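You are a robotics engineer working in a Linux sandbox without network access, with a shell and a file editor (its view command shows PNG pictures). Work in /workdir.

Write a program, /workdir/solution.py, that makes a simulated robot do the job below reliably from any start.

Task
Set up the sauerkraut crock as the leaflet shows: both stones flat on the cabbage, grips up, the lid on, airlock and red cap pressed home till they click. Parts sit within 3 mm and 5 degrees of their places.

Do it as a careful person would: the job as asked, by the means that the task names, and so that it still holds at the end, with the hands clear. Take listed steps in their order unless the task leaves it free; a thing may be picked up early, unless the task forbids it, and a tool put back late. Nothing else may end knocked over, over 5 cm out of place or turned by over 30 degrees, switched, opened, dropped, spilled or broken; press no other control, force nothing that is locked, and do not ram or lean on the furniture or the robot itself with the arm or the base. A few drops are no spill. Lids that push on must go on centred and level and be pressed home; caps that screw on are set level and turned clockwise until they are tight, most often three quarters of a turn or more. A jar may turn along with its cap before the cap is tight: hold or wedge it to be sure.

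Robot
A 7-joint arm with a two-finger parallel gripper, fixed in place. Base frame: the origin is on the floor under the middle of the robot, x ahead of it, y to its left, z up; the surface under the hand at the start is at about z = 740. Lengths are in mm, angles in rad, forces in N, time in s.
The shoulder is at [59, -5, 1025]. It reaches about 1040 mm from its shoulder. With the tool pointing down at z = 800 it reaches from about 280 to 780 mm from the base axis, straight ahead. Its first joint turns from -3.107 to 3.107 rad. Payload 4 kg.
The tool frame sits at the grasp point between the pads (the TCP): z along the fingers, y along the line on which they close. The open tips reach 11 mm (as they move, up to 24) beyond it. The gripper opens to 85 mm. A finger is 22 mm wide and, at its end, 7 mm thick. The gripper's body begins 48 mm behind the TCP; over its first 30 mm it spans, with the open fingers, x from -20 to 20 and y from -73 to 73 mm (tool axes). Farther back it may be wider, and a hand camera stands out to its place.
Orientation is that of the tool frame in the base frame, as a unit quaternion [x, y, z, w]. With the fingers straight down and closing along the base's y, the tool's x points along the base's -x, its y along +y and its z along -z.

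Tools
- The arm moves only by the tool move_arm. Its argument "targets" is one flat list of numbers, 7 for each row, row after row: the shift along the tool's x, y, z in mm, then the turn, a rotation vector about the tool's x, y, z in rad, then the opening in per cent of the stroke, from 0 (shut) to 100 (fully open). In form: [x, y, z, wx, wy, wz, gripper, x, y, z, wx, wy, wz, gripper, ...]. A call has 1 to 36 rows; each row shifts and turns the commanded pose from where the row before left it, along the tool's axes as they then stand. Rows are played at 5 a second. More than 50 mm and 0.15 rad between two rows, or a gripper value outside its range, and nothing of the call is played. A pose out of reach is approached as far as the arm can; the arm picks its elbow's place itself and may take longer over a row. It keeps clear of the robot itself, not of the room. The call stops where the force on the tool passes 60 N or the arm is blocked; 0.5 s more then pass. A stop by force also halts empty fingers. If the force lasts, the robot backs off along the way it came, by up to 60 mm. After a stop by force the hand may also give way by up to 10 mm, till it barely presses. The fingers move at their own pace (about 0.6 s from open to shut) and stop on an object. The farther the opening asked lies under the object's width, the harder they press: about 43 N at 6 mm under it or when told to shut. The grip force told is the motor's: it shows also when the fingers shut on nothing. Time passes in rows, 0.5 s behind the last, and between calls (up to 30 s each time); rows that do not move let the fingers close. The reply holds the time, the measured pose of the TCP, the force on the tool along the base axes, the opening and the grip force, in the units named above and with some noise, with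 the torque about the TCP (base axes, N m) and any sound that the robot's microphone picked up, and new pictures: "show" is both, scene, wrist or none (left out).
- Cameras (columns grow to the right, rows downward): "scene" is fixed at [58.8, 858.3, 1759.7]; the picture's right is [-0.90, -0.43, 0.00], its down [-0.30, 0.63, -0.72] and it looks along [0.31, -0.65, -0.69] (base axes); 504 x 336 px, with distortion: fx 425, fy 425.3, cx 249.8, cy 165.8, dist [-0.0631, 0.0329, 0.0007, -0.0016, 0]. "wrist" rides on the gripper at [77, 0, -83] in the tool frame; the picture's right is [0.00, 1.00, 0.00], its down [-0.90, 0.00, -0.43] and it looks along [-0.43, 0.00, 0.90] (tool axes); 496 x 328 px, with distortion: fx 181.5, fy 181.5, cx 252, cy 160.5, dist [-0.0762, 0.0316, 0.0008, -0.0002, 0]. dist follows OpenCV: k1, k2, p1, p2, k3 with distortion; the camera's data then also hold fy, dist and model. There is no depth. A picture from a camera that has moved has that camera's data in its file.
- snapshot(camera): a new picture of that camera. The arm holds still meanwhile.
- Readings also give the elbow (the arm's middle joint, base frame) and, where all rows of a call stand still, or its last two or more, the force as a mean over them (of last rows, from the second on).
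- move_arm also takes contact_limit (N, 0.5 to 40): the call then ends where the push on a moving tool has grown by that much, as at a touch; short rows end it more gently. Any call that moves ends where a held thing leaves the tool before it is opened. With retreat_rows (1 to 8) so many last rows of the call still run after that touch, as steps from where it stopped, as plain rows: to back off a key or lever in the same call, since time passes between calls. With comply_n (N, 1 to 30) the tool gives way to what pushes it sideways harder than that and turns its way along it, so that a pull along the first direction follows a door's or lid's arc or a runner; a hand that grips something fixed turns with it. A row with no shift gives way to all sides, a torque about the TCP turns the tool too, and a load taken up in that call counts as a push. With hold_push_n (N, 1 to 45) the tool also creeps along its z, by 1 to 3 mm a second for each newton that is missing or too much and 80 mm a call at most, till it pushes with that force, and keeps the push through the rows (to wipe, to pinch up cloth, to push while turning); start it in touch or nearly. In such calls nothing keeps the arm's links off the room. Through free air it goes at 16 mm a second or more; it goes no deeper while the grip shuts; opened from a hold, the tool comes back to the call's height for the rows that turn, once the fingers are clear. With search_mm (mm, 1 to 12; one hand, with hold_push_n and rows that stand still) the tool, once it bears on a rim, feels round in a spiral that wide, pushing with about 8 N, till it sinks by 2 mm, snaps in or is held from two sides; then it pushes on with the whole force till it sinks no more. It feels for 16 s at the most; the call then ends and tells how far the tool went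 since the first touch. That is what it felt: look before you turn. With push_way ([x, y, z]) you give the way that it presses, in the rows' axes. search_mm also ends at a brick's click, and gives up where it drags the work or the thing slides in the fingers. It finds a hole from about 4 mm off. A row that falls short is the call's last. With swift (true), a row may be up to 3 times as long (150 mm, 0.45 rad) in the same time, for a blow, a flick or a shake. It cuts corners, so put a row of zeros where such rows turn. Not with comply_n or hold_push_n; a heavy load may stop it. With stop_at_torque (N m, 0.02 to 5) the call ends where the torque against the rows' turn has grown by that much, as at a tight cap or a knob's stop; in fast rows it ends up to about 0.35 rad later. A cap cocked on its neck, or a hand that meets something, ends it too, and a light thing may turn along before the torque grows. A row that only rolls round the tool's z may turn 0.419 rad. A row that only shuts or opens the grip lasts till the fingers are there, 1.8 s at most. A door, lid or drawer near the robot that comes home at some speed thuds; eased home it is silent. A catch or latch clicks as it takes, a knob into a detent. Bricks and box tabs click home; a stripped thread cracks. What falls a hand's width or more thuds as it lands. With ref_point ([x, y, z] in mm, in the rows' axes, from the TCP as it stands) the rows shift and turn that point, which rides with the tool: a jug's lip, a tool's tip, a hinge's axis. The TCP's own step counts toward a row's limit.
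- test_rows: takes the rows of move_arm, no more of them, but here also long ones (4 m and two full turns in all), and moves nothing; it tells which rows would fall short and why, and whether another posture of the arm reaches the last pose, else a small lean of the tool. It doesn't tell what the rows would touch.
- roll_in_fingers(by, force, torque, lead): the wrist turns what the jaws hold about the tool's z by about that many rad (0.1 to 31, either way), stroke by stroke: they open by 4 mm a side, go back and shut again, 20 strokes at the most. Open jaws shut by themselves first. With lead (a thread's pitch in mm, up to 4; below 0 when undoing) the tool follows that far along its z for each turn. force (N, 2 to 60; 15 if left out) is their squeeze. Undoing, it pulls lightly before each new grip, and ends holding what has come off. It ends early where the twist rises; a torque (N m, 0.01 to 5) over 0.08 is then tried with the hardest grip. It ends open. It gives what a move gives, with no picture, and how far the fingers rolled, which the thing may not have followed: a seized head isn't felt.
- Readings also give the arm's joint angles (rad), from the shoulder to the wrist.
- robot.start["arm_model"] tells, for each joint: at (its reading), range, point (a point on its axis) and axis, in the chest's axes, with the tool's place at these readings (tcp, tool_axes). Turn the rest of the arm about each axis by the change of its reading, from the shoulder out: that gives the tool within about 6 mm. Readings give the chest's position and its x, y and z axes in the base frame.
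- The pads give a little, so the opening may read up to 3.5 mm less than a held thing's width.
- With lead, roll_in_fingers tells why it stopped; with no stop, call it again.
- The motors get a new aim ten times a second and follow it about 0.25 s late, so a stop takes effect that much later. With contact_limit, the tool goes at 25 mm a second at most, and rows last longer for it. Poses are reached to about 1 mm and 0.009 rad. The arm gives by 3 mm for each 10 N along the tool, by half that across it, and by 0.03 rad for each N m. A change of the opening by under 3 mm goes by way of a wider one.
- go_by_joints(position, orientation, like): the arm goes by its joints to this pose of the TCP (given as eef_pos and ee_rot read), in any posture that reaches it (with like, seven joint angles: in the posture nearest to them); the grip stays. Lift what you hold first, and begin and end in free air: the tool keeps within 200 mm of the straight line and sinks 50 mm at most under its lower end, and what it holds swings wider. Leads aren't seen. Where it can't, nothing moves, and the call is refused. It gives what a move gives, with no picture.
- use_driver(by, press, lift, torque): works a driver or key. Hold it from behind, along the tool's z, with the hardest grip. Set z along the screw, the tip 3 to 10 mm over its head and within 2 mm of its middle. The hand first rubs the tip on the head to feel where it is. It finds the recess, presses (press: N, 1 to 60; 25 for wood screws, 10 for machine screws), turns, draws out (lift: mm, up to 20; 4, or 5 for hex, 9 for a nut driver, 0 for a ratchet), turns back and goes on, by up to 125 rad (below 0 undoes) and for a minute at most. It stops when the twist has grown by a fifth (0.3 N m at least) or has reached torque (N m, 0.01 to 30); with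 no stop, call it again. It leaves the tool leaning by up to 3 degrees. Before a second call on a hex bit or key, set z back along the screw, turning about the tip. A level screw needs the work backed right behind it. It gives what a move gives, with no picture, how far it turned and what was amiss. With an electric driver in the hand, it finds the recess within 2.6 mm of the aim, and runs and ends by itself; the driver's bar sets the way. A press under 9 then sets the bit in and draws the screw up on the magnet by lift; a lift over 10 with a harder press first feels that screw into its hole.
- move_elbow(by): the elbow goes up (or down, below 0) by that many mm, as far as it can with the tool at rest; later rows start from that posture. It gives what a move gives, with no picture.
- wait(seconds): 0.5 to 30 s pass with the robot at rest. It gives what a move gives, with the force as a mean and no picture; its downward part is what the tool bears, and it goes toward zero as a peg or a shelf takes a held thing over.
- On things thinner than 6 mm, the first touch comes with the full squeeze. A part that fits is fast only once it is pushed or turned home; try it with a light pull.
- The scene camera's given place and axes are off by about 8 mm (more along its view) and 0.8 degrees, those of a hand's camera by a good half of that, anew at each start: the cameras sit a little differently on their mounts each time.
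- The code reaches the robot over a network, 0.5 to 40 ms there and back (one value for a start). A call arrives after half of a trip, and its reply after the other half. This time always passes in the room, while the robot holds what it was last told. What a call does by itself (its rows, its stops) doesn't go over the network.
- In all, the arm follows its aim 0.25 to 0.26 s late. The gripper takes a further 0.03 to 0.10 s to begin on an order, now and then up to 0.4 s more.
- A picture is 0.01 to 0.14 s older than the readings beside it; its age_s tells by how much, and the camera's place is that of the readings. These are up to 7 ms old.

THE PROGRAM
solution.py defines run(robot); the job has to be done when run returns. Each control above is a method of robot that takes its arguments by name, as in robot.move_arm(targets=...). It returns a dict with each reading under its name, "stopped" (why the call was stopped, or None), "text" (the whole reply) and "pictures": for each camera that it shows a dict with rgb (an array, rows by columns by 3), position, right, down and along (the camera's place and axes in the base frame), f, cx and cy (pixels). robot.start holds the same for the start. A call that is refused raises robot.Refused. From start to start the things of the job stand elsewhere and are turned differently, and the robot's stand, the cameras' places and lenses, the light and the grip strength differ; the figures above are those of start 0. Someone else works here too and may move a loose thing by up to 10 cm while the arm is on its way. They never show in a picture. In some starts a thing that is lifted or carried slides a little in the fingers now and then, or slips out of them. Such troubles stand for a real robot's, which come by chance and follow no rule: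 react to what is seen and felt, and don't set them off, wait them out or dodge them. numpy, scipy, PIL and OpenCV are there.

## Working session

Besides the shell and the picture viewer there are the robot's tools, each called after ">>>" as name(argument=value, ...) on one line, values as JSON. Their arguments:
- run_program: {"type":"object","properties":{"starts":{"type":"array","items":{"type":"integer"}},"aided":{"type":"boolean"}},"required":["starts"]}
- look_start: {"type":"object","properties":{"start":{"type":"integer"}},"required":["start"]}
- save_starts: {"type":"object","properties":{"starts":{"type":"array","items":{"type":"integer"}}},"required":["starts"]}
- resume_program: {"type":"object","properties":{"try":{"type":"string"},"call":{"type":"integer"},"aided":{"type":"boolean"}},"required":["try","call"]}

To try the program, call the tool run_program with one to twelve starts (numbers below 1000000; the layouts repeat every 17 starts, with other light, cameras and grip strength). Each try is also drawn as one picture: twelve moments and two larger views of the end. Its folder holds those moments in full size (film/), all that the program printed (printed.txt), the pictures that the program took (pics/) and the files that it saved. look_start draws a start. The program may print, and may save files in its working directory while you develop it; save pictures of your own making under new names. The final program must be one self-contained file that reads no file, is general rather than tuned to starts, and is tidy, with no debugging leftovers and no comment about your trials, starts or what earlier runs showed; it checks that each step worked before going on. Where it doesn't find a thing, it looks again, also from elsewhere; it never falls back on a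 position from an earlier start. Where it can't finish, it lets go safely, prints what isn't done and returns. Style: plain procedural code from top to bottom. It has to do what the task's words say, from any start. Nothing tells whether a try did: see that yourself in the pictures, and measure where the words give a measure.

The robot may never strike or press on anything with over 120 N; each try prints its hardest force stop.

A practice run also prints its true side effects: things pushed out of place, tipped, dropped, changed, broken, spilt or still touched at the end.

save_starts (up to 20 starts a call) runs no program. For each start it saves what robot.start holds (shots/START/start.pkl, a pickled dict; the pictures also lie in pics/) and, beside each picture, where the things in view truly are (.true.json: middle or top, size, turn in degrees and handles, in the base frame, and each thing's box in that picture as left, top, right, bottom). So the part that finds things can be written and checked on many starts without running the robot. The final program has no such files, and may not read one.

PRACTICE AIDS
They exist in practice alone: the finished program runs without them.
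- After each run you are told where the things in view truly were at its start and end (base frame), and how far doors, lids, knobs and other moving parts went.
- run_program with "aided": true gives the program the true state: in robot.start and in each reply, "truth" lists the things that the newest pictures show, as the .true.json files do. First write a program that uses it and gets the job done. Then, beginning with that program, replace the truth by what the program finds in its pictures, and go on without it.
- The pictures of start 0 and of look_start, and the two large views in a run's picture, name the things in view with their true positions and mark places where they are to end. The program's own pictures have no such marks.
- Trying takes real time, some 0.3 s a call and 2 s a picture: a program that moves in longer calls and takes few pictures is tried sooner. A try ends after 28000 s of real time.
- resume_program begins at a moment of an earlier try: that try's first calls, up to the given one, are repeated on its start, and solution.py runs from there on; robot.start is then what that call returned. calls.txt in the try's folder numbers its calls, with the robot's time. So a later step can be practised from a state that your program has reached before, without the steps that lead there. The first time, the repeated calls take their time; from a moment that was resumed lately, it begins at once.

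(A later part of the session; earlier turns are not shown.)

View /workdir/viz/a.png

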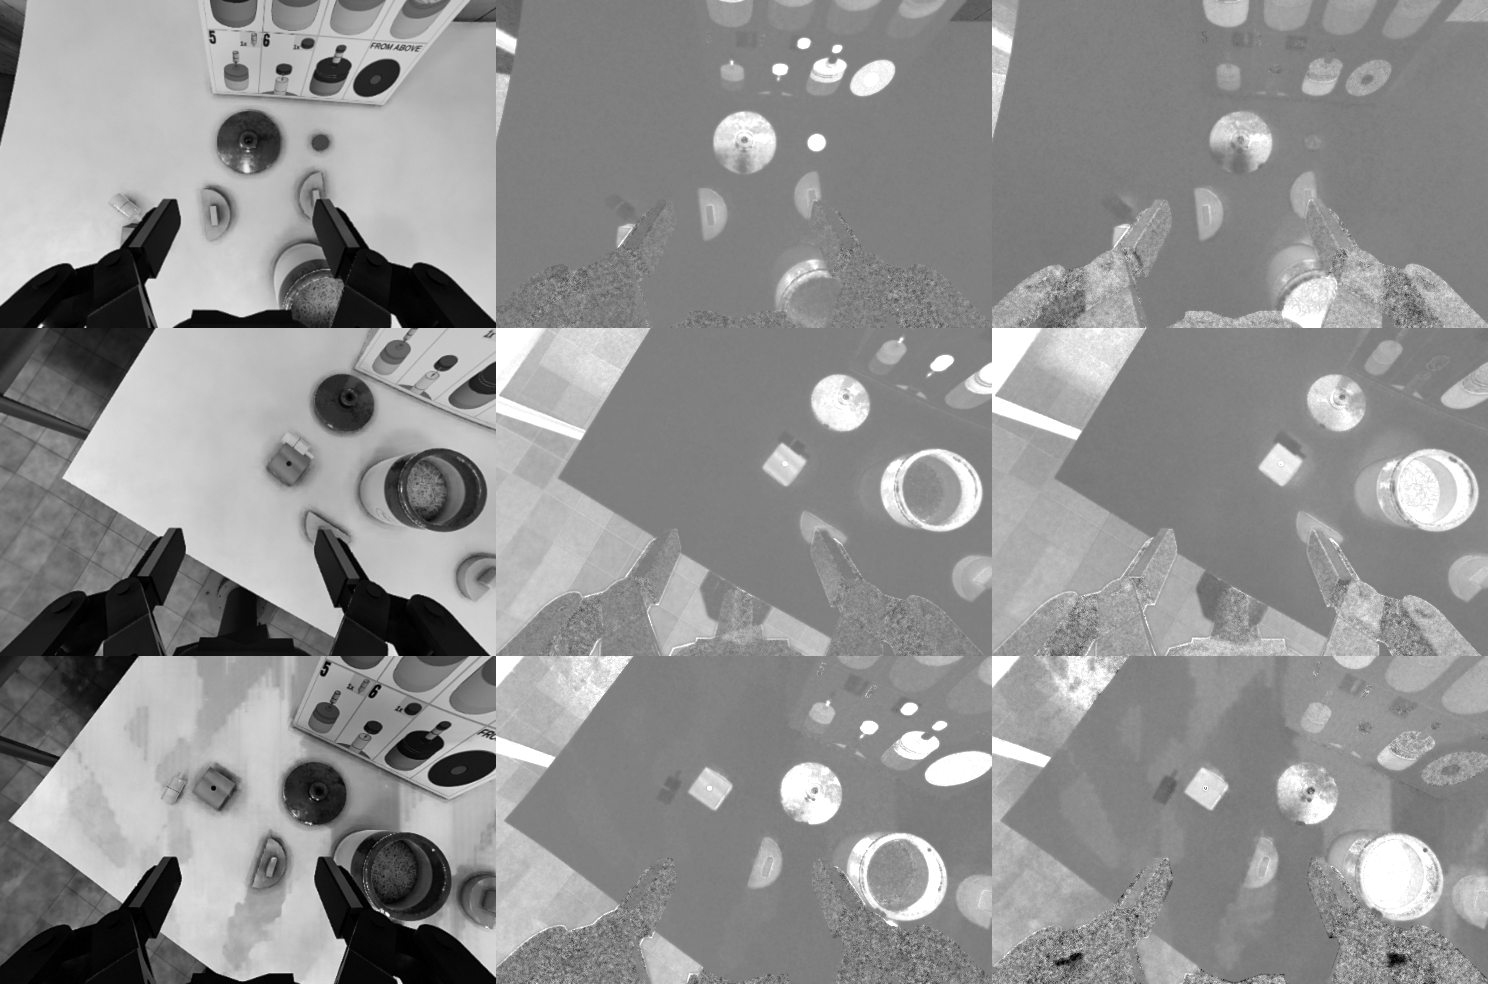

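```bash
cd /workdir; ls; cat src/build.sh; cat src/a_head.py; cat src/b_arm.py
```

```text
dev
pics
runs
shots
solution.py
src
start0
viz
cd /workdir/src
cat a_head.py b_arm.py c_see.py d_plan.py e_task.py > final.py
cat final.py "$@" > ../solution.py
"""Set up the sauerkraut crock: two stones, the lid, the airlock and its red cap.

Lengths are in mm and angles in rad. A pose is a 4x4 matrix. Each thing's frame has its origin
at the foot of its axis (for a stone, the axis of the whole disc) and z up along it.
"""
import itertools

import cv2
import numpy as np
from scipy.ndimage import map_coordinates
from scipy.spatial.transform import Rotation

TABLE = 740.0
SHOULDER = np.array([60.0, 0.0, 1025.0])
UPPER_ARM, FOREARM, HAND = 420.8, 314.3, 309.7
JOINT_LOW = np.array([-3.05, -2.2, -3.05, 0.035, -3.05, -2.04, -3.05])
JOINT_HIGH = np.array([3.05, 2.2, 3.05, 2.53, 3.05, 2.04, 3.05])
STROKE = 85.0
HOVER = 70.0

KIND = {"crock": "crock", "first stone": "stone", "second stone": "stone", "lid": "lid",
        "airlock": "airlock", "cap": "cap", "holder": "holder"}
# What each part sits on, and how far above that thing's origin.
SEAT = {"first stone": ("crock", 78.0), "second stone": ("crock", 78.0), "lid": ("crock", 121.0),
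        "airlock": ("lid", 14.0), "cap": ("airlock", 74.5)}

# All that the program knows about the robot and the room; run() fills it.
W = {}


# ---------------------------------------------------------------- poses

def shift(x=0.0, y=0.0, z=0.0):
    pose = np.eye(4)
    pose[:3, 3] = x, y, z
    return pose


def turn(x=0.0, y=0.0, z=0.0):
    pose = np.eye(4)
    pose[:3, :3] = cv2.Rodrigues(np.array([x, y, z], float))[0]
    return pose


def inverse(pose):
    return np.linalg.inv(pose)


def apply(pose, points):
    return np.asarray(points, float) @ pose[:3, :3].T + pose[:3, 3]


def rotvec(pose):
    return Rotation.from_matrix(pose[:3, :3]).as_rotvec()


def apart(a, b):
    """Distance and angle between two poses."""
    return np.linalg.norm(a[:3, 3] - b[:3, 3]), np.linalg.norm(rotvec(inverse(a) @ b))


def blend(a, b, share):
    pose = a @ turn(*share * rotvec(inverse(a) @ b))
    pose[:3, 3] = a[:3, 3] + share * (b[:3, 3] - a[:3, 3])
    return pose


def wrap(angle):
    return (angle + np.pi) % (2 * np.pi) - np.pi


def raised(pose, height):
    return shift(z=height) @ pose


def tool_pose(point, heading, lean):
    """Fingers down, the camera's side toward `heading`, the tips swung that way by `lean`."""
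    return shift(*point) @ turn(z=heading) @ turn(x=np.pi) @ turn(y=lean)


def heading_of(tool):
    return np.arctan2(tool[0, 1], -tool[1, 1])


def polar(point):
    """Bearing and distance of a point, seen from the shoulder."""
    x, y = point[0] - SHOULDER[0], point[1] - SHOULDER[1]
    return np.arctan2(y, x), np.hypot(x, y)


def from_polar(bearing, radius, z):
    return np.array([SHOULDER[0] + radius * np.cos(bearing), SHOULDER[1] + radius * np.sin(bearing), z])


def headings(count):
    return np.arange(count) * 2 * np.pi / count


# ---------------------------------------------------------------- shapes

def ring(radius, z, count=72):
    angle = headings(count)
    return np.column_stack([radius * np.cos(angle), radius * np.sin(angle), np.full(count, z)])


def rings(*profile):
    return np.vstack([ring(radius, z) for radius, z in profile])


def corners(box):
    return np.array(list(itertools.product(box[0:2], box[2:4], box[4:6])), float)


def half_disc(radius, flat, z):
    angle = np.linspace(np.arcsin(flat / radius), np.pi - np.arcsin(flat / radius), 37)
    return np.column_stack([radius * np.cos(angle), radius * np.sin(angle), np.full(37, z)])


def turned_skin(*profile):
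    """Points about 5 mm apart on a surface of revolution."""
    points = []
    for a, b in itertools.pairwise(np.array(profile, float)):
        for radius, z in np.linspace(a, b, int(np.linalg.norm(b - a) / 5) + 2):
            points.append(ring(radius, z, int(1.25 * radius) + 1))
    return np.vstack(points)


def box_skin(box):
    """Points about 5 mm apart that fill a box."""
    axes = [np.linspace(a, b, int((b - a) / 5) + 2) for a, b in zip(box[0::2], box[1::2])]
    return np.array(list(itertools.product(*axes)))


BAR = (-20.5, 20.5, 18.3, 32.3, 17.5, 36.0)
BOUNDS = {"stone": (-58.5, 58.5, 1.5, 58.5, 0, 36), "lid": (-73.5, 73.5, -73.5, 73.5, 0, 36),
          "airlock": (-15.5, 15.5, -15.5, 15.5, 0, 84), "cap": (-19, 19, -19, 19, 0, 13),
          "holder": (-35, 35, -35, 35, 0, 32), "crock": (-76, 76, -76, 76, 0, 128)}
DISC = turned_skin((58.5, 0), (58.5, 17.5), (0, 17.5))
SKIN = {"crock": turned_skin((76, 0), (76, 128), (63, 128), (63, 78)),
        "stone": np.vstack([DISC[DISC[:, 1] > 1], box_skin(BAR)]),
        "lid": turned_skin((73.5, 5), (73.5, 11), (19.5, 20), (19.5, 36), (0, 36)),
        "airlock": turned_skin((4, 0), (4, 22), (15.5, 22), (15.5, 84), (0, 84)),
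        "cap": turned_skin((18.75, 0), (18.75, 13), (0, 13)),
        "holder": box_skin(BOUNDS["holder"])}
# The airlock's frame when it lies with its middle over the origin and its stem along x.
LYING = shift(42, 0, 15.5) @ turn(y=-np.pi / 2)


def middle(name, pose):
    return apply(pose, np.reshape(BOUNDS[KIND[name]], (3, 2)).mean(1))


def tip_reach(opening):
    """How far the fingertips stand beyond the TCP."""
    return 24 - 13 * (np.clip(opening, 0, STROKE) / STROKE) ** 2.3


def finger_boxes(opening):
    """The finger on the +y side as boxes (x, y and z ranges) in the tool frame."""
    y, tip = opening / 2, tip_reach(opening)
    return [(-11, 11, y, y + 7, tip - 38, tip), (-8, 8, y + 7, y + 11.5, tip - 38, tip - 9),
            (-11, 11, y, y + 20, tip - 47, tip - 37), (-11, 11, y, y + 32, tip - 64, tip - 46),
            (-11, 11, y, max(y + 32, 66.5), -100, tip - 63), (-20, 20, 0.6 * y, y + 12, -85, tip - 42)]


def hand_boxes(opening):
    """The +y half of fingers, palm, connector, wrist and camera."""
    return finger_boxes(opening) + [
        (-38, 38, 0, 22, -150, -62), (-27, 27, 0, 38, -150, -62), (-51, 0, 0, 15, -145, -70),
        (-50, 50, 0, 30, -365, -140), (-36, 36, 0, 50, -365, -140),
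        (20, 106, 0, 28, -130, -72), (20, 98, 0, 50, -200, -122)]


# ---------------------------------------------------------------- reach and room

def joints_for(tool):
    """Joint angles with the elbow up for a tool pose, or None where it is out of reach."""
    wrist = tool[:3, 3] - HAND * tool[:3, 2]
    bearing, radius = polar(wrist)
    rise = wrist[2] - SHOULDER[2]
    bend = (radius ** 2 + rise ** 2 - UPPER_ARM ** 2 - FOREARM ** 2) / (2 * UPPER_ARM * FOREARM)
    if abs(bend) > 1 or radius < 230:
        return None
    elbow = np.arccos(bend)
    pitch = np.arctan2(radius, rise) - np.arctan2(FOREARM * np.sin(elbow), UPPER_ARM + FOREARM * bend)
    m = (turn(z=bearing) @ turn(y=pitch + elbow)).T @ tool
    return np.array([bearing, pitch, 0, elbow, -np.arctan2(m[1, 2], m[0, 2]),
                     np.arccos(np.clip(m[2, 2], -1, 1)), wrap(np.pi - np.arctan2(m[2, 1], -m[2, 0]))])


def joint_margin(tool):
    """How far the arm is from a joint's end, a straight elbow or a straight wrist."""
    joints = joints_for(tool)
    if joints is None:
        return -1.0
    return min((joints - JOINT_LOW).min(), (JOINT_HIGH - joints).min(), joints[3] - 0.1, joints[5] - 0.1)


def obstacles(*without):
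    """Points on everything that stands on the table, but for the things named."""
    skins = [apply(pose, SKIN[KIND[name]]) for name, pose in W["things"].items() if name not in without]
    return np.vstack(skins + [W["leaflet"]])


def box_gap(boxes, local):
    """Least distance from boxes to points in their frame, 40 at most."""
    low, high = np.array(boxes)[:, 0::2], np.array(boxes)[:, 1::2]
    near = local[((local > low.min(0) - 40) & (local < high.max(0) + 40)).all(1), None]
    outside = np.maximum(np.maximum(low - near, near - high), 0)
    return np.sqrt((outside ** 2).sum(2).min(initial=1600))


def hand_gap(tool, opening, points):
    local = apply(inverse(tool), points)
    local[:, 1] = np.abs(local[:, 1])
    return box_gap(hand_boxes(opening), local)


def strain(tool, opening, points, hover=HOVER):
    """A price for coming straight down to a tool pose: 0 is easy, inf can't be done."""
    way = [raised(tool, height) for height in (hover, hover / 2, 12, 0)]
    margin = min(joint_margin(way[0]), joint_margin(tool))
    if margin < 0.15:
        return np.inf
    gap = min(hand_gap(pose, opening, points) for pose in way)
    if gap < 0.5:
        return np.inf
    return 6 * max(0.45 - margin, 0) + 0.03 * max(10 - gap, 0) ** 2


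def within_reach(tool):
    """The pose itself, or the nearest one toward the shoulder that the elbow can stretch to."""
    wrist = tool[:3, 3] - HAND * tool[:3, 2]
    bearing, radius = polar(wrist)
    excess = max(radius - np.sqrt(max(728 ** 2 - (wrist[2] - SHOULDER[2]) ** 2, 0)), 0)
    return shift(-excess * np.cos(bearing), -excess * np.sin(bearing)) @ tool


def sweep(start, end):
    """Poses from start to end round the shoulder; the camera never swings through the arm's side."""
    ends = []
    for pose in (start, end):
        bearing, radius = polar(pose[:3, 3])
        ends.append([bearing, radius, pose[2, 3], wrap(heading_of(pose) - bearing)])
    leans = [turn(z=-heading_of(pose)) @ shift(*-pose[:3, 3]) @ pose for pose in (start, end)]
    change = np.abs(np.subtract(*ends))
    length = np.linalg.norm(change[:3] * [max(ends[0][1], ends[1][1]), 1, 1])
    angle = change[0] + change[3] + apart(*leans)[1]
    count = int(max(length / 30, angle / 0.11)) + 1
    poses = []
    for share in np.arange(1, count + 1) / count:
        bearing, radius, z, heading = np.add(np.multiply(ends[0], 1 - share), np.multiply(ends[1], share))
        pose = shift(*from_polar(bearing, radius, z)) @ turn(z=bearing + heading) @ blend(*leans, share)
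        poses.append(within_reach(pose))
    return poses


def least_gap(poses, opening, points):
    """The least room, up to 18 mm, that hand and held part have along a way; -1 if the arm can't follow."""
    joints = [joints_for(pose) for pose in poses]
    if min(map(joint_margin, poses)) < 0.06 or any(np.abs(a - b).max() > 1 for a, b in itertools.pairwise(joints)):
        return -1.0
    gaps = [hand_gap(pose, opening, points) for pose in poses]
    if W["held"]:
        bounds = [BOUNDS[KIND[W["held"]]]]
        gaps += [box_gap(bounds, apply(inverse(pose @ W["in hand"]), points)) for pose in poses]
    return min(gaps + [18])


def climb(pose, z, opening, points):
    """The roomiest way from a pose up to the height z: straight up, or slanting to some side."""
    best, room = None, min(least_gap([pose], opening, points), 18) - 0.5
    for aside, way in [(0, 0)] + list(itertools.product((30, 70, 140), polar(pose[:3, 3])[0] + np.pi + headings(8))):
        top = shift(aside * np.cos(way), aside * np.sin(way), z - pose[2, 3]) @ pose
        poses = [pose] + [within_reach(blend(pose, top, share)) for share in np.linspace(0, 1, 13)[1:]]
        gap = least_gap(poses, opening, points) - aside / 100
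        if best is None or gap > best[0]:
            best = (gap, poses)
        if gap > room - aside / 100:
            break
    return best[1] if best[0] > 0 else None


def route(goal, opening):
    """Tool poses that lead to the goal clear of everything, or None."""
    start, points = W["aim"], obstacles(W["held"])
    if apart(start, goal)[0] < 110:
        poses = sweep(start, goal) + [goal]
        if least_gap(poses, opening, points) > max(least_gap([start, goal], opening, points) - 2, 0):
            return poses
    tallest = max([apply(pose, SKIN[KIND[name]])[:, 2].max() for name, pose in W["things"].items()
                   if name != W["held"]], default=TABLE)
    lowest = max(start[2, 3], goal[2, 3], tallest + 70)
    for extra, furthest in itertools.product((0, 60, 130), (900, 600)):
        up, down = (climb(pose, lowest + extra, opening, points) for pose in (start, goal))
        if up and down:
            turns = [shift(*from_polar(polar(top[:3, 3])[0], min(polar(top[:3, 3])[1], furthest), top[2, 3])
                           - top[:3, 3]) @ top for top in (up[-1], down[-1])]
            across = [pose for a, b in itertools.pairwise([up[-1], *turns, down[-1]]) for pose in sweep(a, b)]
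            if least_gap(across, opening, points) > 15:
                return up + across + down[::-1]
    return None


# ---------------------------------------------------------------- moving

def note(reply):
    """Keep the readings of a reply."""
    W["tool"] = shift(*reply["eef_pos"])
    W["tool"][:3, :3] = Rotation.from_quat(reply["ee_rot"]).as_matrix()
    W["opening"] = reply["opening"]
    W["force"] = np.array(reply["wrist_force"])
    W["clicks"] += any("heard" in line and ("snap" in line or "click" in line)
                       for line in reply["text"].splitlines())
    return reply


def play(poses, step=40.0, **options):
    """Take the tool through these poses in straight lines; tells whether it went unstopped."""
    rows = []
    for a, b in itertools.pairwise([W["aim"]] + poses):
        distance, angle = apart(a, b)
        count = int(np.ceil(max(distance / step, angle / 0.13) - 1e-6))
        for here, there in itertools.pairwise(blend(a, b, k / count) for k in range(count + 1) if count):
            row = inverse(here) @ there
            rows.append([*row[:3, 3], *rotvec(row), 100 * W["asked"] / STROKE])
    for first in range(0, len(rows), 36):
        reply = note(W["robot"].move_arm(targets=np.ravel(rows[first:first + 36]).tolist(), **options))
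        if reply["stopped"]:
            W["aim"] = W["tool"]
            return False
    distance, angle = apart(poses[-1], W["tool"])
    if "contact_limit" in options:
        W["aim"] = poses[-1]
    else:
        W["aim"] = blend(poses[-1], W["tool"], 0.3 if distance < 3 and angle < 0.03 else 1)
    return True


def fingers(opening):
    W["asked"] = float(np.clip(opening, 0, STROKE))
    note(W["robot"].move_arm(targets=[0.0] * 6 + [100 * W["asked"] / STROKE]))


def go_by_joints(goal):
    like = joints_for(goal)
    if like is None:
        return False
    try:
        note(W["robot"].go_by_joints(position=goal[:3, 3].tolist(), like=like.tolist(),
                                     orientation=Rotation.from_matrix(goal[:3, :3]).as_quat().tolist()))
    except W["robot"].Refused:
        return False
    W["aim"] = W["tool"]
    return True


def travel(goal):
    """Bring the tool to a pose in free air; tells whether it got there."""
    for _ in range(2):
        poses = route(goal, W["opening"])
        if poses is None:
            return False
        play(poses)
        distance, angle = apart(goal, W["tool"])
        if distance < 4 and angle < 0.04:
            return True
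        if W["held"] and not holding():
            return False
        rise(max(1080 - W["aim"][2, 3], 10))
        go_by_joints(W["aim"])
    return False


def feel(goal, force, step=4.0):
    """Go straight toward a pose and stop at a touch; tells whether there was one."""
    start = W["aim"]
    if play([goal], step, contact_limit=force):
        return False
    way = (goal - start)[:3, 3]
    W["aim"] = blend(start, goal, (W["tool"] - start)[:3, 3] @ way / max(way @ way, 1))
    return True


def rise(height):
    """Go straight up, and toward the shoulder only where the arm is too short for that."""
    return play([within_reach(raised(W["aim"], part * height)) for part in (0.1, 0.3, 0.6, 1)], 25)


def holding():
    return W["opening"] > W["width"] - 6
```

```bash
cd /workdir; cat src/c_see.py; cat src/d_plan.py
```

```text
# ---------------------------------------------------------------- pictures

def project(view, points):
    """Pixels of points given in the base frame."""
    local = apply(inverse(view["tool"] @ W["mount"]), points)
    x, y = (local[:, :2] / np.maximum(local[:, 2:], 1)).T
    k1, k2, p1, p2, k3 = view["dist"]
    r2 = np.minimum(x * x + y * y, 4)
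    gain = 1 + r2 * (k1 + r2 * (k2 + r2 * k3))
    bent = np.column_stack([x * gain + 2 * p1 * x * y + p2 * (r2 + 2 * x * x),
                            y * gain + p1 * (r2 + 2 * y * y) + 2 * p2 * x * y])
    return bent * view["lens"][[0, 1], [0, 1]] + view["lens"][:2, 2]


def rays(view, pixels):
    """The camera's place and the unit directions in which it sees these pixels."""
    camera = view["tool"] @ W["mount"]
    flat = cv2.undistortPoints(np.float64(pixels)[:, None], view["lens"], view["dist"])[:, 0]
    ways = np.column_stack([flat, np.ones(len(flat))]) @ camera[:3, :3].T
    return camera[:3, 3], ways / np.linalg.norm(ways, axis=1, keepdims=True)


def covered(view, clouds, margin):
    """The pixels that these convex shapes cover, widened by a margin."""
    mask = np.zeros(view["light"].shape, np.uint8)
    for cloud in clouds:
        cv2.fillConvexPoly(mask, cv2.convexHull(np.int32(project(view, cloud).clip(-2000, 2000).round())), 1)
    return cv2.dilate(mask, np.ones((2 * margin + 1, 2 * margin + 1))) > 0


def hand_pixels(view):
    boxes = [corners(box) for box in finger_boxes(view["opening"]) + [(-38, 30, 0, 38, -85, -62)]]
    return covered(view, [apply(view["tool"], box * (1, side, 1)) for box in boxes for side in (1, -1)], 2)


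def make_view(picture):
    """A picture with the tool's pose, balanced so that the table is white, and its colour channels."""
    rgb = picture["rgb"].astype(np.float32)
    light = rgb.mean(2)
    rgb /= np.maximum(np.median(rgb[light >= np.percentile(light, 65)], 0), 1)
    view = dict(tool=W["tool"], opening=W["opening"], rgb=rgb, light=rgb.mean(2), dark=-rgb.mean(2),
                red=rgb[..., 0] - rgb[..., 1], warm=rgb[..., 0] - rgb[..., 2],
                dist=np.array(picture.get("dist", np.zeros(5)), float),
                lens=np.array([[picture["f"], 0, picture["cx"]],
                               [0, picture.get("fy", picture["f"]), picture["cy"]], [0, 0, 1]]))
    view["hidden"] = hand_pixels(view)
    return view


def look():
    reply = note(W["robot"].move_arm(targets=[0.0] * 6 + [100 * W["asked"] / STROKE], show="wrist"))
    return make_view(reply["pictures"]["wrist"])


def sample(image, pixels, order=1):
    return map_coordinates(image, np.moveaxis(pixels, -1, 0)[::-1], order=order, mode="nearest")


def in_sight(view, pixels, hidden):
    height, width = hidden.shape
    inside = ((pixels > 3) & (pixels < (width - 4, height - 4))).all(-1)
    return inside & ~sample(hidden, pixels, 0)


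# ---------------------------------------------------------------- fitting outlines

def silhouette(view, cloud):
    """Points about 2 pixels apart on a convex shape's outline, with their pixels and outward normals."""
    local = apply(inverse(view["tool"] @ W["mount"]), cloud)
    flat = local[:, :2] / np.maximum(local[:, 2:], 1) * view["lens"][0, 0]
    hull = cv2.convexHull(np.float32(flat), returnPoints=False)[:, 0]
    hull = np.append(hull, hull[0])
    run = np.append(0, np.cumsum(np.linalg.norm(np.diff(flat[hull], axis=0), axis=1)))
    stations = np.linspace(0, run[-1], int(np.clip(run[-1] / 2, 16, 240)), endpoint=False) + 0.01
    side = np.clip(np.searchsorted(run, stations) - 1, 0, len(hull) - 2)
    way = cloud[hull[side + 1]] - cloud[hull[side]]
    points = cloud[hull[side]] + way * ((stations - run[side]) / np.diff(run)[side])[:, None]
    pixels = project(view, points)
    along = project(view, points + 0.01 * way) - pixels
    return points, pixels, along[:, ::-1] * (1, -1) / np.linalg.norm(along, axis=1, keepdims=True)


def edge_steps(view, channel, pixels, normals, reach):
    """How much the channel falls outward, in half pixels from -reach to reach across an outline."""
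    stations = np.arange(-reach - 1, reach + 1.01, 0.5)
    across = pixels[:, None] + stations[:, None] * normals[:, None]
    along = (normals[:, ::-1] * (1, -1))[:, None]

    def steps(image):
        profile = sum(sample(image, across + side * along) for side in (-1, 0, 1)) / 6
        return profile[:, :-4] + profile[:, 1:-3] - profile[:, 3:-1] - profile[:, 4:]

    if channel == "any":
        return np.sqrt(steps(view["light"]) ** 2 + steps(view["warm"]) ** 2)
    return steps(view[channel])


def edge_offsets(view, channel, pixels, normals, reach):
    """Where along each normal the nearest strong edge lies, and whether there is one."""
    steps = edge_steps(view, channel, pixels, normals, reach)
    stations = np.linspace(-reach, reach, steps.shape[1])
    peaks = (steps[:, 1:-1] > steps[:, :-2]) & (steps[:, 1:-1] >= steps[:, 2:])
    best = (peaks * steps[:, 1:-1] * np.exp(-0.5 * (stations[1:-1] / reach) ** 2)).argmax(1)
    rows = np.arange(len(best))
    before, peak, after = (steps[rows, best + k] for k in range(3))
    offsets = stations[best + 1] + 0.25 * (before - after) / np.minimum(before - 2 * peak + after, -1e-6)
    return offsets, peaks[rows, best] & (peak > 0.02)


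def fit(outlines, pose, views, pivot, leeway, reaches=(7, 4, 3, 2, 2)):
    """Move a pose until its outlines lie on the pictures' edges.

    An outline is a convex cloud, the channel in which it is bright, and clouds that hide parts of it.
    `leeway` tells how far the pose may shift and turn along the axes of `pivot`.
    Returns the pose and the share of the visible outline that found its edge.
    """
    leeway = np.array(leeway, float)
    free = np.flatnonzero(leeway)
    nudges = [pivot @ shift(*step[:3]) @ turn(*step[3:]) @ inverse(pivot) for step in 1e-3 * np.eye(6)[free]]
    change, moved, share = np.zeros(6), pose, 0.0
    for reach in reaches:
        slopes, offsets, visible = [], [], 0
        for view, (cloud, channel, screens) in itertools.product(views, outlines):
            points, pixels, normals = silhouette(view, apply(moved, cloud))
            hidden = view["hidden"] | covered(view, [apply(moved, screen) for screen in screens], 1)
            seen = in_sight(view, pixels, hidden)
            offset, found = edge_offsets(view, channel, pixels, normals, reach)
            slope = [((project(view, apply(nudge, points)) - pixels) * normals).sum(1) * 1e3 for nudge in nudges]
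            slopes.append(np.transpose(slope)[seen & found])
            offsets.append(offset[seen & found])
            visible += seen.sum()
        slopes, offsets = np.vstack(slopes), np.concatenate(offsets)
        if len(offsets) < 10:
            return pose, 0.0
        step = np.zeros(len(free))
        for scale in np.linspace(0.6, 0.2, 8) * reach:
            weighted = slopes.T / (1 + ((offsets - slopes @ step) / scale) ** 2)
            step = np.linalg.solve(weighted @ slopes + np.diag(leeway[free] ** -2),
                                   weighted @ offsets - change[free] * leeway[free] ** -2)
        change[free] += step
        moved = pivot @ shift(*change[:3]) @ turn(*change[3:]) @ inverse(pivot) @ pose
        share = (np.abs(offsets - slopes @ step) < 1).sum() / visible
    return moved, share


def pad_outlines(opening):
    y, tip = opening / 2 - 0.3, tip_reach(opening) - 1
    pad = np.vstack([corners((-9.4, 9.4, y, y + 8, tip - 1, tip)), corners((-10.4, 10.4, y, y + 8, tip - 36, tip - 35))])
    screens = [corners((-13, 13, y + 6, y + 15, tip - 44, tip - 8)), corners((-16, 16, y - 4, y + 20, tip - 49, tip - 33))]
    return [(pad * (1, side, 1), "dark", [screen * (1, side, 1) for screen in screens]) for side in (1, -1)]


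def calibrate(views):
    """Correct the camera's place on the hand, so that the pads' known shape fits their picture."""
    light = np.sort([view["light"] for view in views], 0)[-2:].mean(0)
    clean = dict(views[0], tool=np.eye(4), dark=-light, hidden=np.zeros(light.shape, bool))
    outlines = pad_outlines(np.mean([view["opening"] for view in views]))
    points, _, normals = map(np.vstack, zip(*(silhouette(clean, cloud) for cloud, _, _ in outlines)))
    tips = points[:, 2] > points[:, 2].max() - 9

    def contrast(offset):
        pixels = project(clean, points[tips] + offset)
        step = sample(light, pixels + 2 * normals[tips]) - sample(light, pixels - 2 * normals[tips])
        return np.minimum(step, 0.4).mean()

    rough = shift(*max(itertools.product(np.arange(-15, 15.1, 2), repeat=3), key=contrast))
    pose, share = fit(outlines, rough, [clean], W["mount"], (9, 9, 9, 0.002, 0.002, 0.01), (4, 3, 2, 2, 2))
    if share > 0.5:
        W["mount"] = inverse(pose) @ W["mount"]
        for view in views:
            view["hidden"] = hand_pixels(view)
    return share > 0.5


# ---------------------------------------------------------------- the leaflet

def find_leaflet(views):
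    """Points on the leaflet's sloping face, from marks that two pictures share."""
    sift, marks, points = cv2.SIFT_create(contrastThreshold=0.02), [], [np.zeros((0, 3))]
    for view in views:
        keys, codes = sift.detectAndCompute(np.uint8(np.clip(210 * view["light"], 0, 255)), np.uint8(~view["hidden"]))
        if len(keys) > 2:
            marks.append((*rays(view, [key.pt for key in keys]), codes))
    for (eye_a, ways_a, codes_a), (eye_b, ways_b, codes_b) in itertools.combinations(marks, 2):
        pairs = [(m.queryIdx, m.trainIdx) for m, n in cv2.BFMatcher().knnMatch(codes_a, codes_b, 2)
                 if m.distance < 0.8 * n.distance]
        for i, j in pairs:
            a, b = ways_a[i], ways_b[j]
            (s, t), *_ = np.linalg.lstsq(np.column_stack([a, -b]), eye_b - eye_a, rcond=None)
            if a @ b < 0.985 and min(s, t) > 0 and np.linalg.norm(eye_a + s * a - eye_b - t * b) < 5:
                points.append([eye_a + s * a])
    points = np.vstack(points)
    points = points[(points[:, 2] > TABLE + 10) & (points[:, 2] < TABLE + LEAFLET[2])]
    width, depth, height = LEAFLET
    best = (0, None, None)
    for heading in W["bearing"] + np.radians(np.arange(-60, 60.1, 1)):
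        local = apply(turn(z=-heading), points)
        foot = local[:, 0] - (local[:, 2] - TABLE) * depth / height
        near = np.abs(foot[:, None] - foot) < 6
        if len(near) and near.sum(1).max() > best[0]:
            on_face = near[near.sum(1).argmax()]
            best = (on_face.sum(), heading, np.median(foot[on_face]), *np.percentile(local[on_face, 1], (4, 96)))
    if best[0] < 12:
        return np.zeros((0, 3))
    _, heading, foot, right, left = best
    right, left = min(right - 20, left + 20 - width), max(left + 20, right - 20 + width)
    W["dbg"] = best
    face = [(foot + depth * up, y, TABLE + height * up) for up in np.linspace(0, 1, 28)
            for y in np.arange(right, left + 6, 12)]
    return apply(turn(z=heading), face)


LEAFLET = (420, 193, 265)


# ---------------------------------------------------------------- choosing grips

def pinch(point, floor, heading, lean, width):
    """The tool pose whose pads close on a point while their lowest corner stays at `floor`."""
    z = floor + tip_reach(width) * np.cos(lean) + 11 * abs(np.sin(lean))
    back = (z - point[2]) * np.tan(lean)
    return tool_pose((point[0] - back * np.cos(heading), point[1] - back * np.sin(heading), z), heading, lean)


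def grips(name):
    """The ways to hold a part. `final` marks those with which it can go into its place."""
    found = []

    def add(pose, width, price, final=True):
        for room, extra in ((26, 0), (14, 0.4), (6, 1.5)):
            found.append(dict(pose=pose, width=width, opening=width + room, price=price + extra, final=final))

    if KIND[name] == "stone":
        for side, lean in itertools.product(range(4), np.radians([0, 12, 24, 34])):
            width = 41 if side % 2 else 14
            add(pinch((0, 25.3, 29), 20.5, side * np.pi / 2, lean, width), width, 1.5 * (side % 2) + 5 * lean ** 2)
    elif name == "airlock":
        for along, lean in itertools.product((50, 60), np.radians([45, 38, 52])):
            price = (along - 50) / 10 + 4 * abs(lean - np.pi / 4)
            add(inverse(LYING) @ pinch((42 - along, 0, 15.5), 2.5, 0, lean, 31), 31, price)
        for along, side, lean in itertools.product((52, 36, 70), (0, np.pi), np.radians([0, 15, 30])):
            price = abs(along - 52) / 20 + lean
            add(inverse(LYING) @ pinch((42 - along, 0, 15.5), 3, side, lean, 31), 31, price, final=False)
    else:
        height, floor, width = (29, 21.5, 39) if name == "lid" else (7.5, 2.0, 37.5)
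        for lean in np.radians([0, 10, 20, 30]):
            add(pinch((0, 0, height), floor, 0, lean, width), width, 12 * (lean - 0.15) ** 2)
    return found


def likenesses(name, pose):
    """The poses that can't be told from this one: a round part looks the same at every heading."""
    if name not in ("lid", "cap"):
        return [pose]
    return [pose @ turn(z=angle) for angle in headings(24)]


def seat_pose(name, heading):
    below, height = SEAT[name]
    return shift(*apply(W["things"][below], (0, 0, height))) @ turn(z=heading)


def seat_headings(name):
    return [W["split"] + np.pi * (name == "second stone")] if KIND[name] == "stone" else headings(24)


def best_pick(name, pose, grip, points):
    """Price and pose (among its likenesses) for taking a part with this grip."""
    options = []
    for like in likenesses(name, pose):
        tool = like @ grip["pose"]
        twist = abs(wrap(heading_of(tool) - polar(tool[:3, 3])[0]))
        options.append((grip["price"] + 0.2 * twist + strain(tool, grip["opening"], points), like))
    return min(options, key=lambda option: option[0])


def seat_prices(name, grip_pose, width, angles):
    """The price of setting a part into its place at each of these headings."""
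    points = obstacles(name, *(["airlock"] if name == "cap" else ["lid"] if name == "lid" else []))
    prices = []
    for angle in angles:
        tool = seat_pose(name, angle) @ grip_pose
        twist = abs(wrap(heading_of(tool) - polar(tool[:3, 3])[0]))
        prices.append(0.2 * twist + strain(tool, width + 10, points, HOVER + 10))
    return np.array(prices)


def final_grips(name, pose, angles):
    """Grips that take the part from `pose` to its place, each with its price for every heading."""
    points = obstacles(name)
    options, known = [], {}
    for grip in grips(name):
        price, like = best_pick(name, pose, grip, points) if grip["final"] else (np.inf, None)
        if np.isfinite(price):
            key = grip["pose"].tobytes()
            if key not in known:
                known[key] = seat_prices(name, grip["pose"], grip["width"], angles)
            options.append((price + known[key], dict(grip, like=like)))
    return options


def choose_split():
    """The heading of the line between the stones that suits the grips on both of them best."""
    angles = headings(24)
    first, second = (np.min([np.full(24, 50.0)] + [prices for prices, _ in final_grips(name, W["things"][name], angles)], 0)
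                     for name in ("first stone", "second stone"))
    W["split"] = angles[np.argmin(first + np.roll(second, 12))]


def direct_grip(name, pose):
    """The cheapest grip that takes the part from `pose` to its place, and its price."""
    options = [(prices.min(), grip) for prices, grip in final_grips(name, pose, seat_headings(name))]
    return min(options, key=lambda option: option[0], default=(np.inf, None))


def resting(name, x, y, heading, z=TABLE):
    """The pose of a part that lies flat with its middle over x, y."""
    pose = shift(x, y, z) @ turn(z=heading)
    return pose @ LYING if name == "airlock" else pose @ shift(y=-30 if KIND[name] == "stone" else 0)


def free_spots(name):
    """Open places on the table among the things, the nearest first."""
    here = middle(name, W["things"][name])[:2]
    points = obstacles(name)[:, :2]
    size = np.ptp(SKIN[KIND[name]], axis=0).max() / 2
    spots = []
    for offset in itertools.product(range(-450, 451, 30), repeat=2):
        spot = here + offset
        if 430 < polar(spot)[1] < 640 and cv2.pointPolygonTest(W["work area"], spot.tolist(), True) > -40:
            room = np.linalg.norm(points - spot, axis=1).min() - size
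            if room > 15:
                spots.append((np.hypot(*offset) + 6 * max(60 - room, 0), spot))
    return [spot for _, spot in sorted(spots, key=lambda option: option[0])]


def detour_grip(name):
    """A grip and a spot to lay the part down on first, where it can't go straight to its place."""
    points = obstacles(name)
    picks = [(*best_pick(name, W["things"][name], grip, points), grip) for grip in grips(name)]
    picks = sorted((pick for pick in picks if np.isfinite(pick[0])), key=lambda pick: pick[0])[:8]
    best = (np.inf, None)
    for spot in free_spots(name)[:24:4] if picks else []:
        for angle in polar(spot)[0] + headings(8):
            pose = resting(name, *spot, angle)
            onward = direct_grip(name, pose)[0]
            for price, like, grip in picks if np.isfinite(onward) else []:
                price += onward + strain(pose @ grip["pose"], grip["width"] + 20, points)
                if price < best[0]:
                    best = (price, dict(grip, like=like, detour=pose))
        if best[0] < picks[0][0] + 3:
            break
    return best


def choose_grip(name):
    price, grip = direct_grip(name, W["things"][name])
    if price > 5.5:
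        other_price, other = detour_grip(name)
        if other_price + 1 < price:
            return other
    return grip if np.isfinite(price) else None
```

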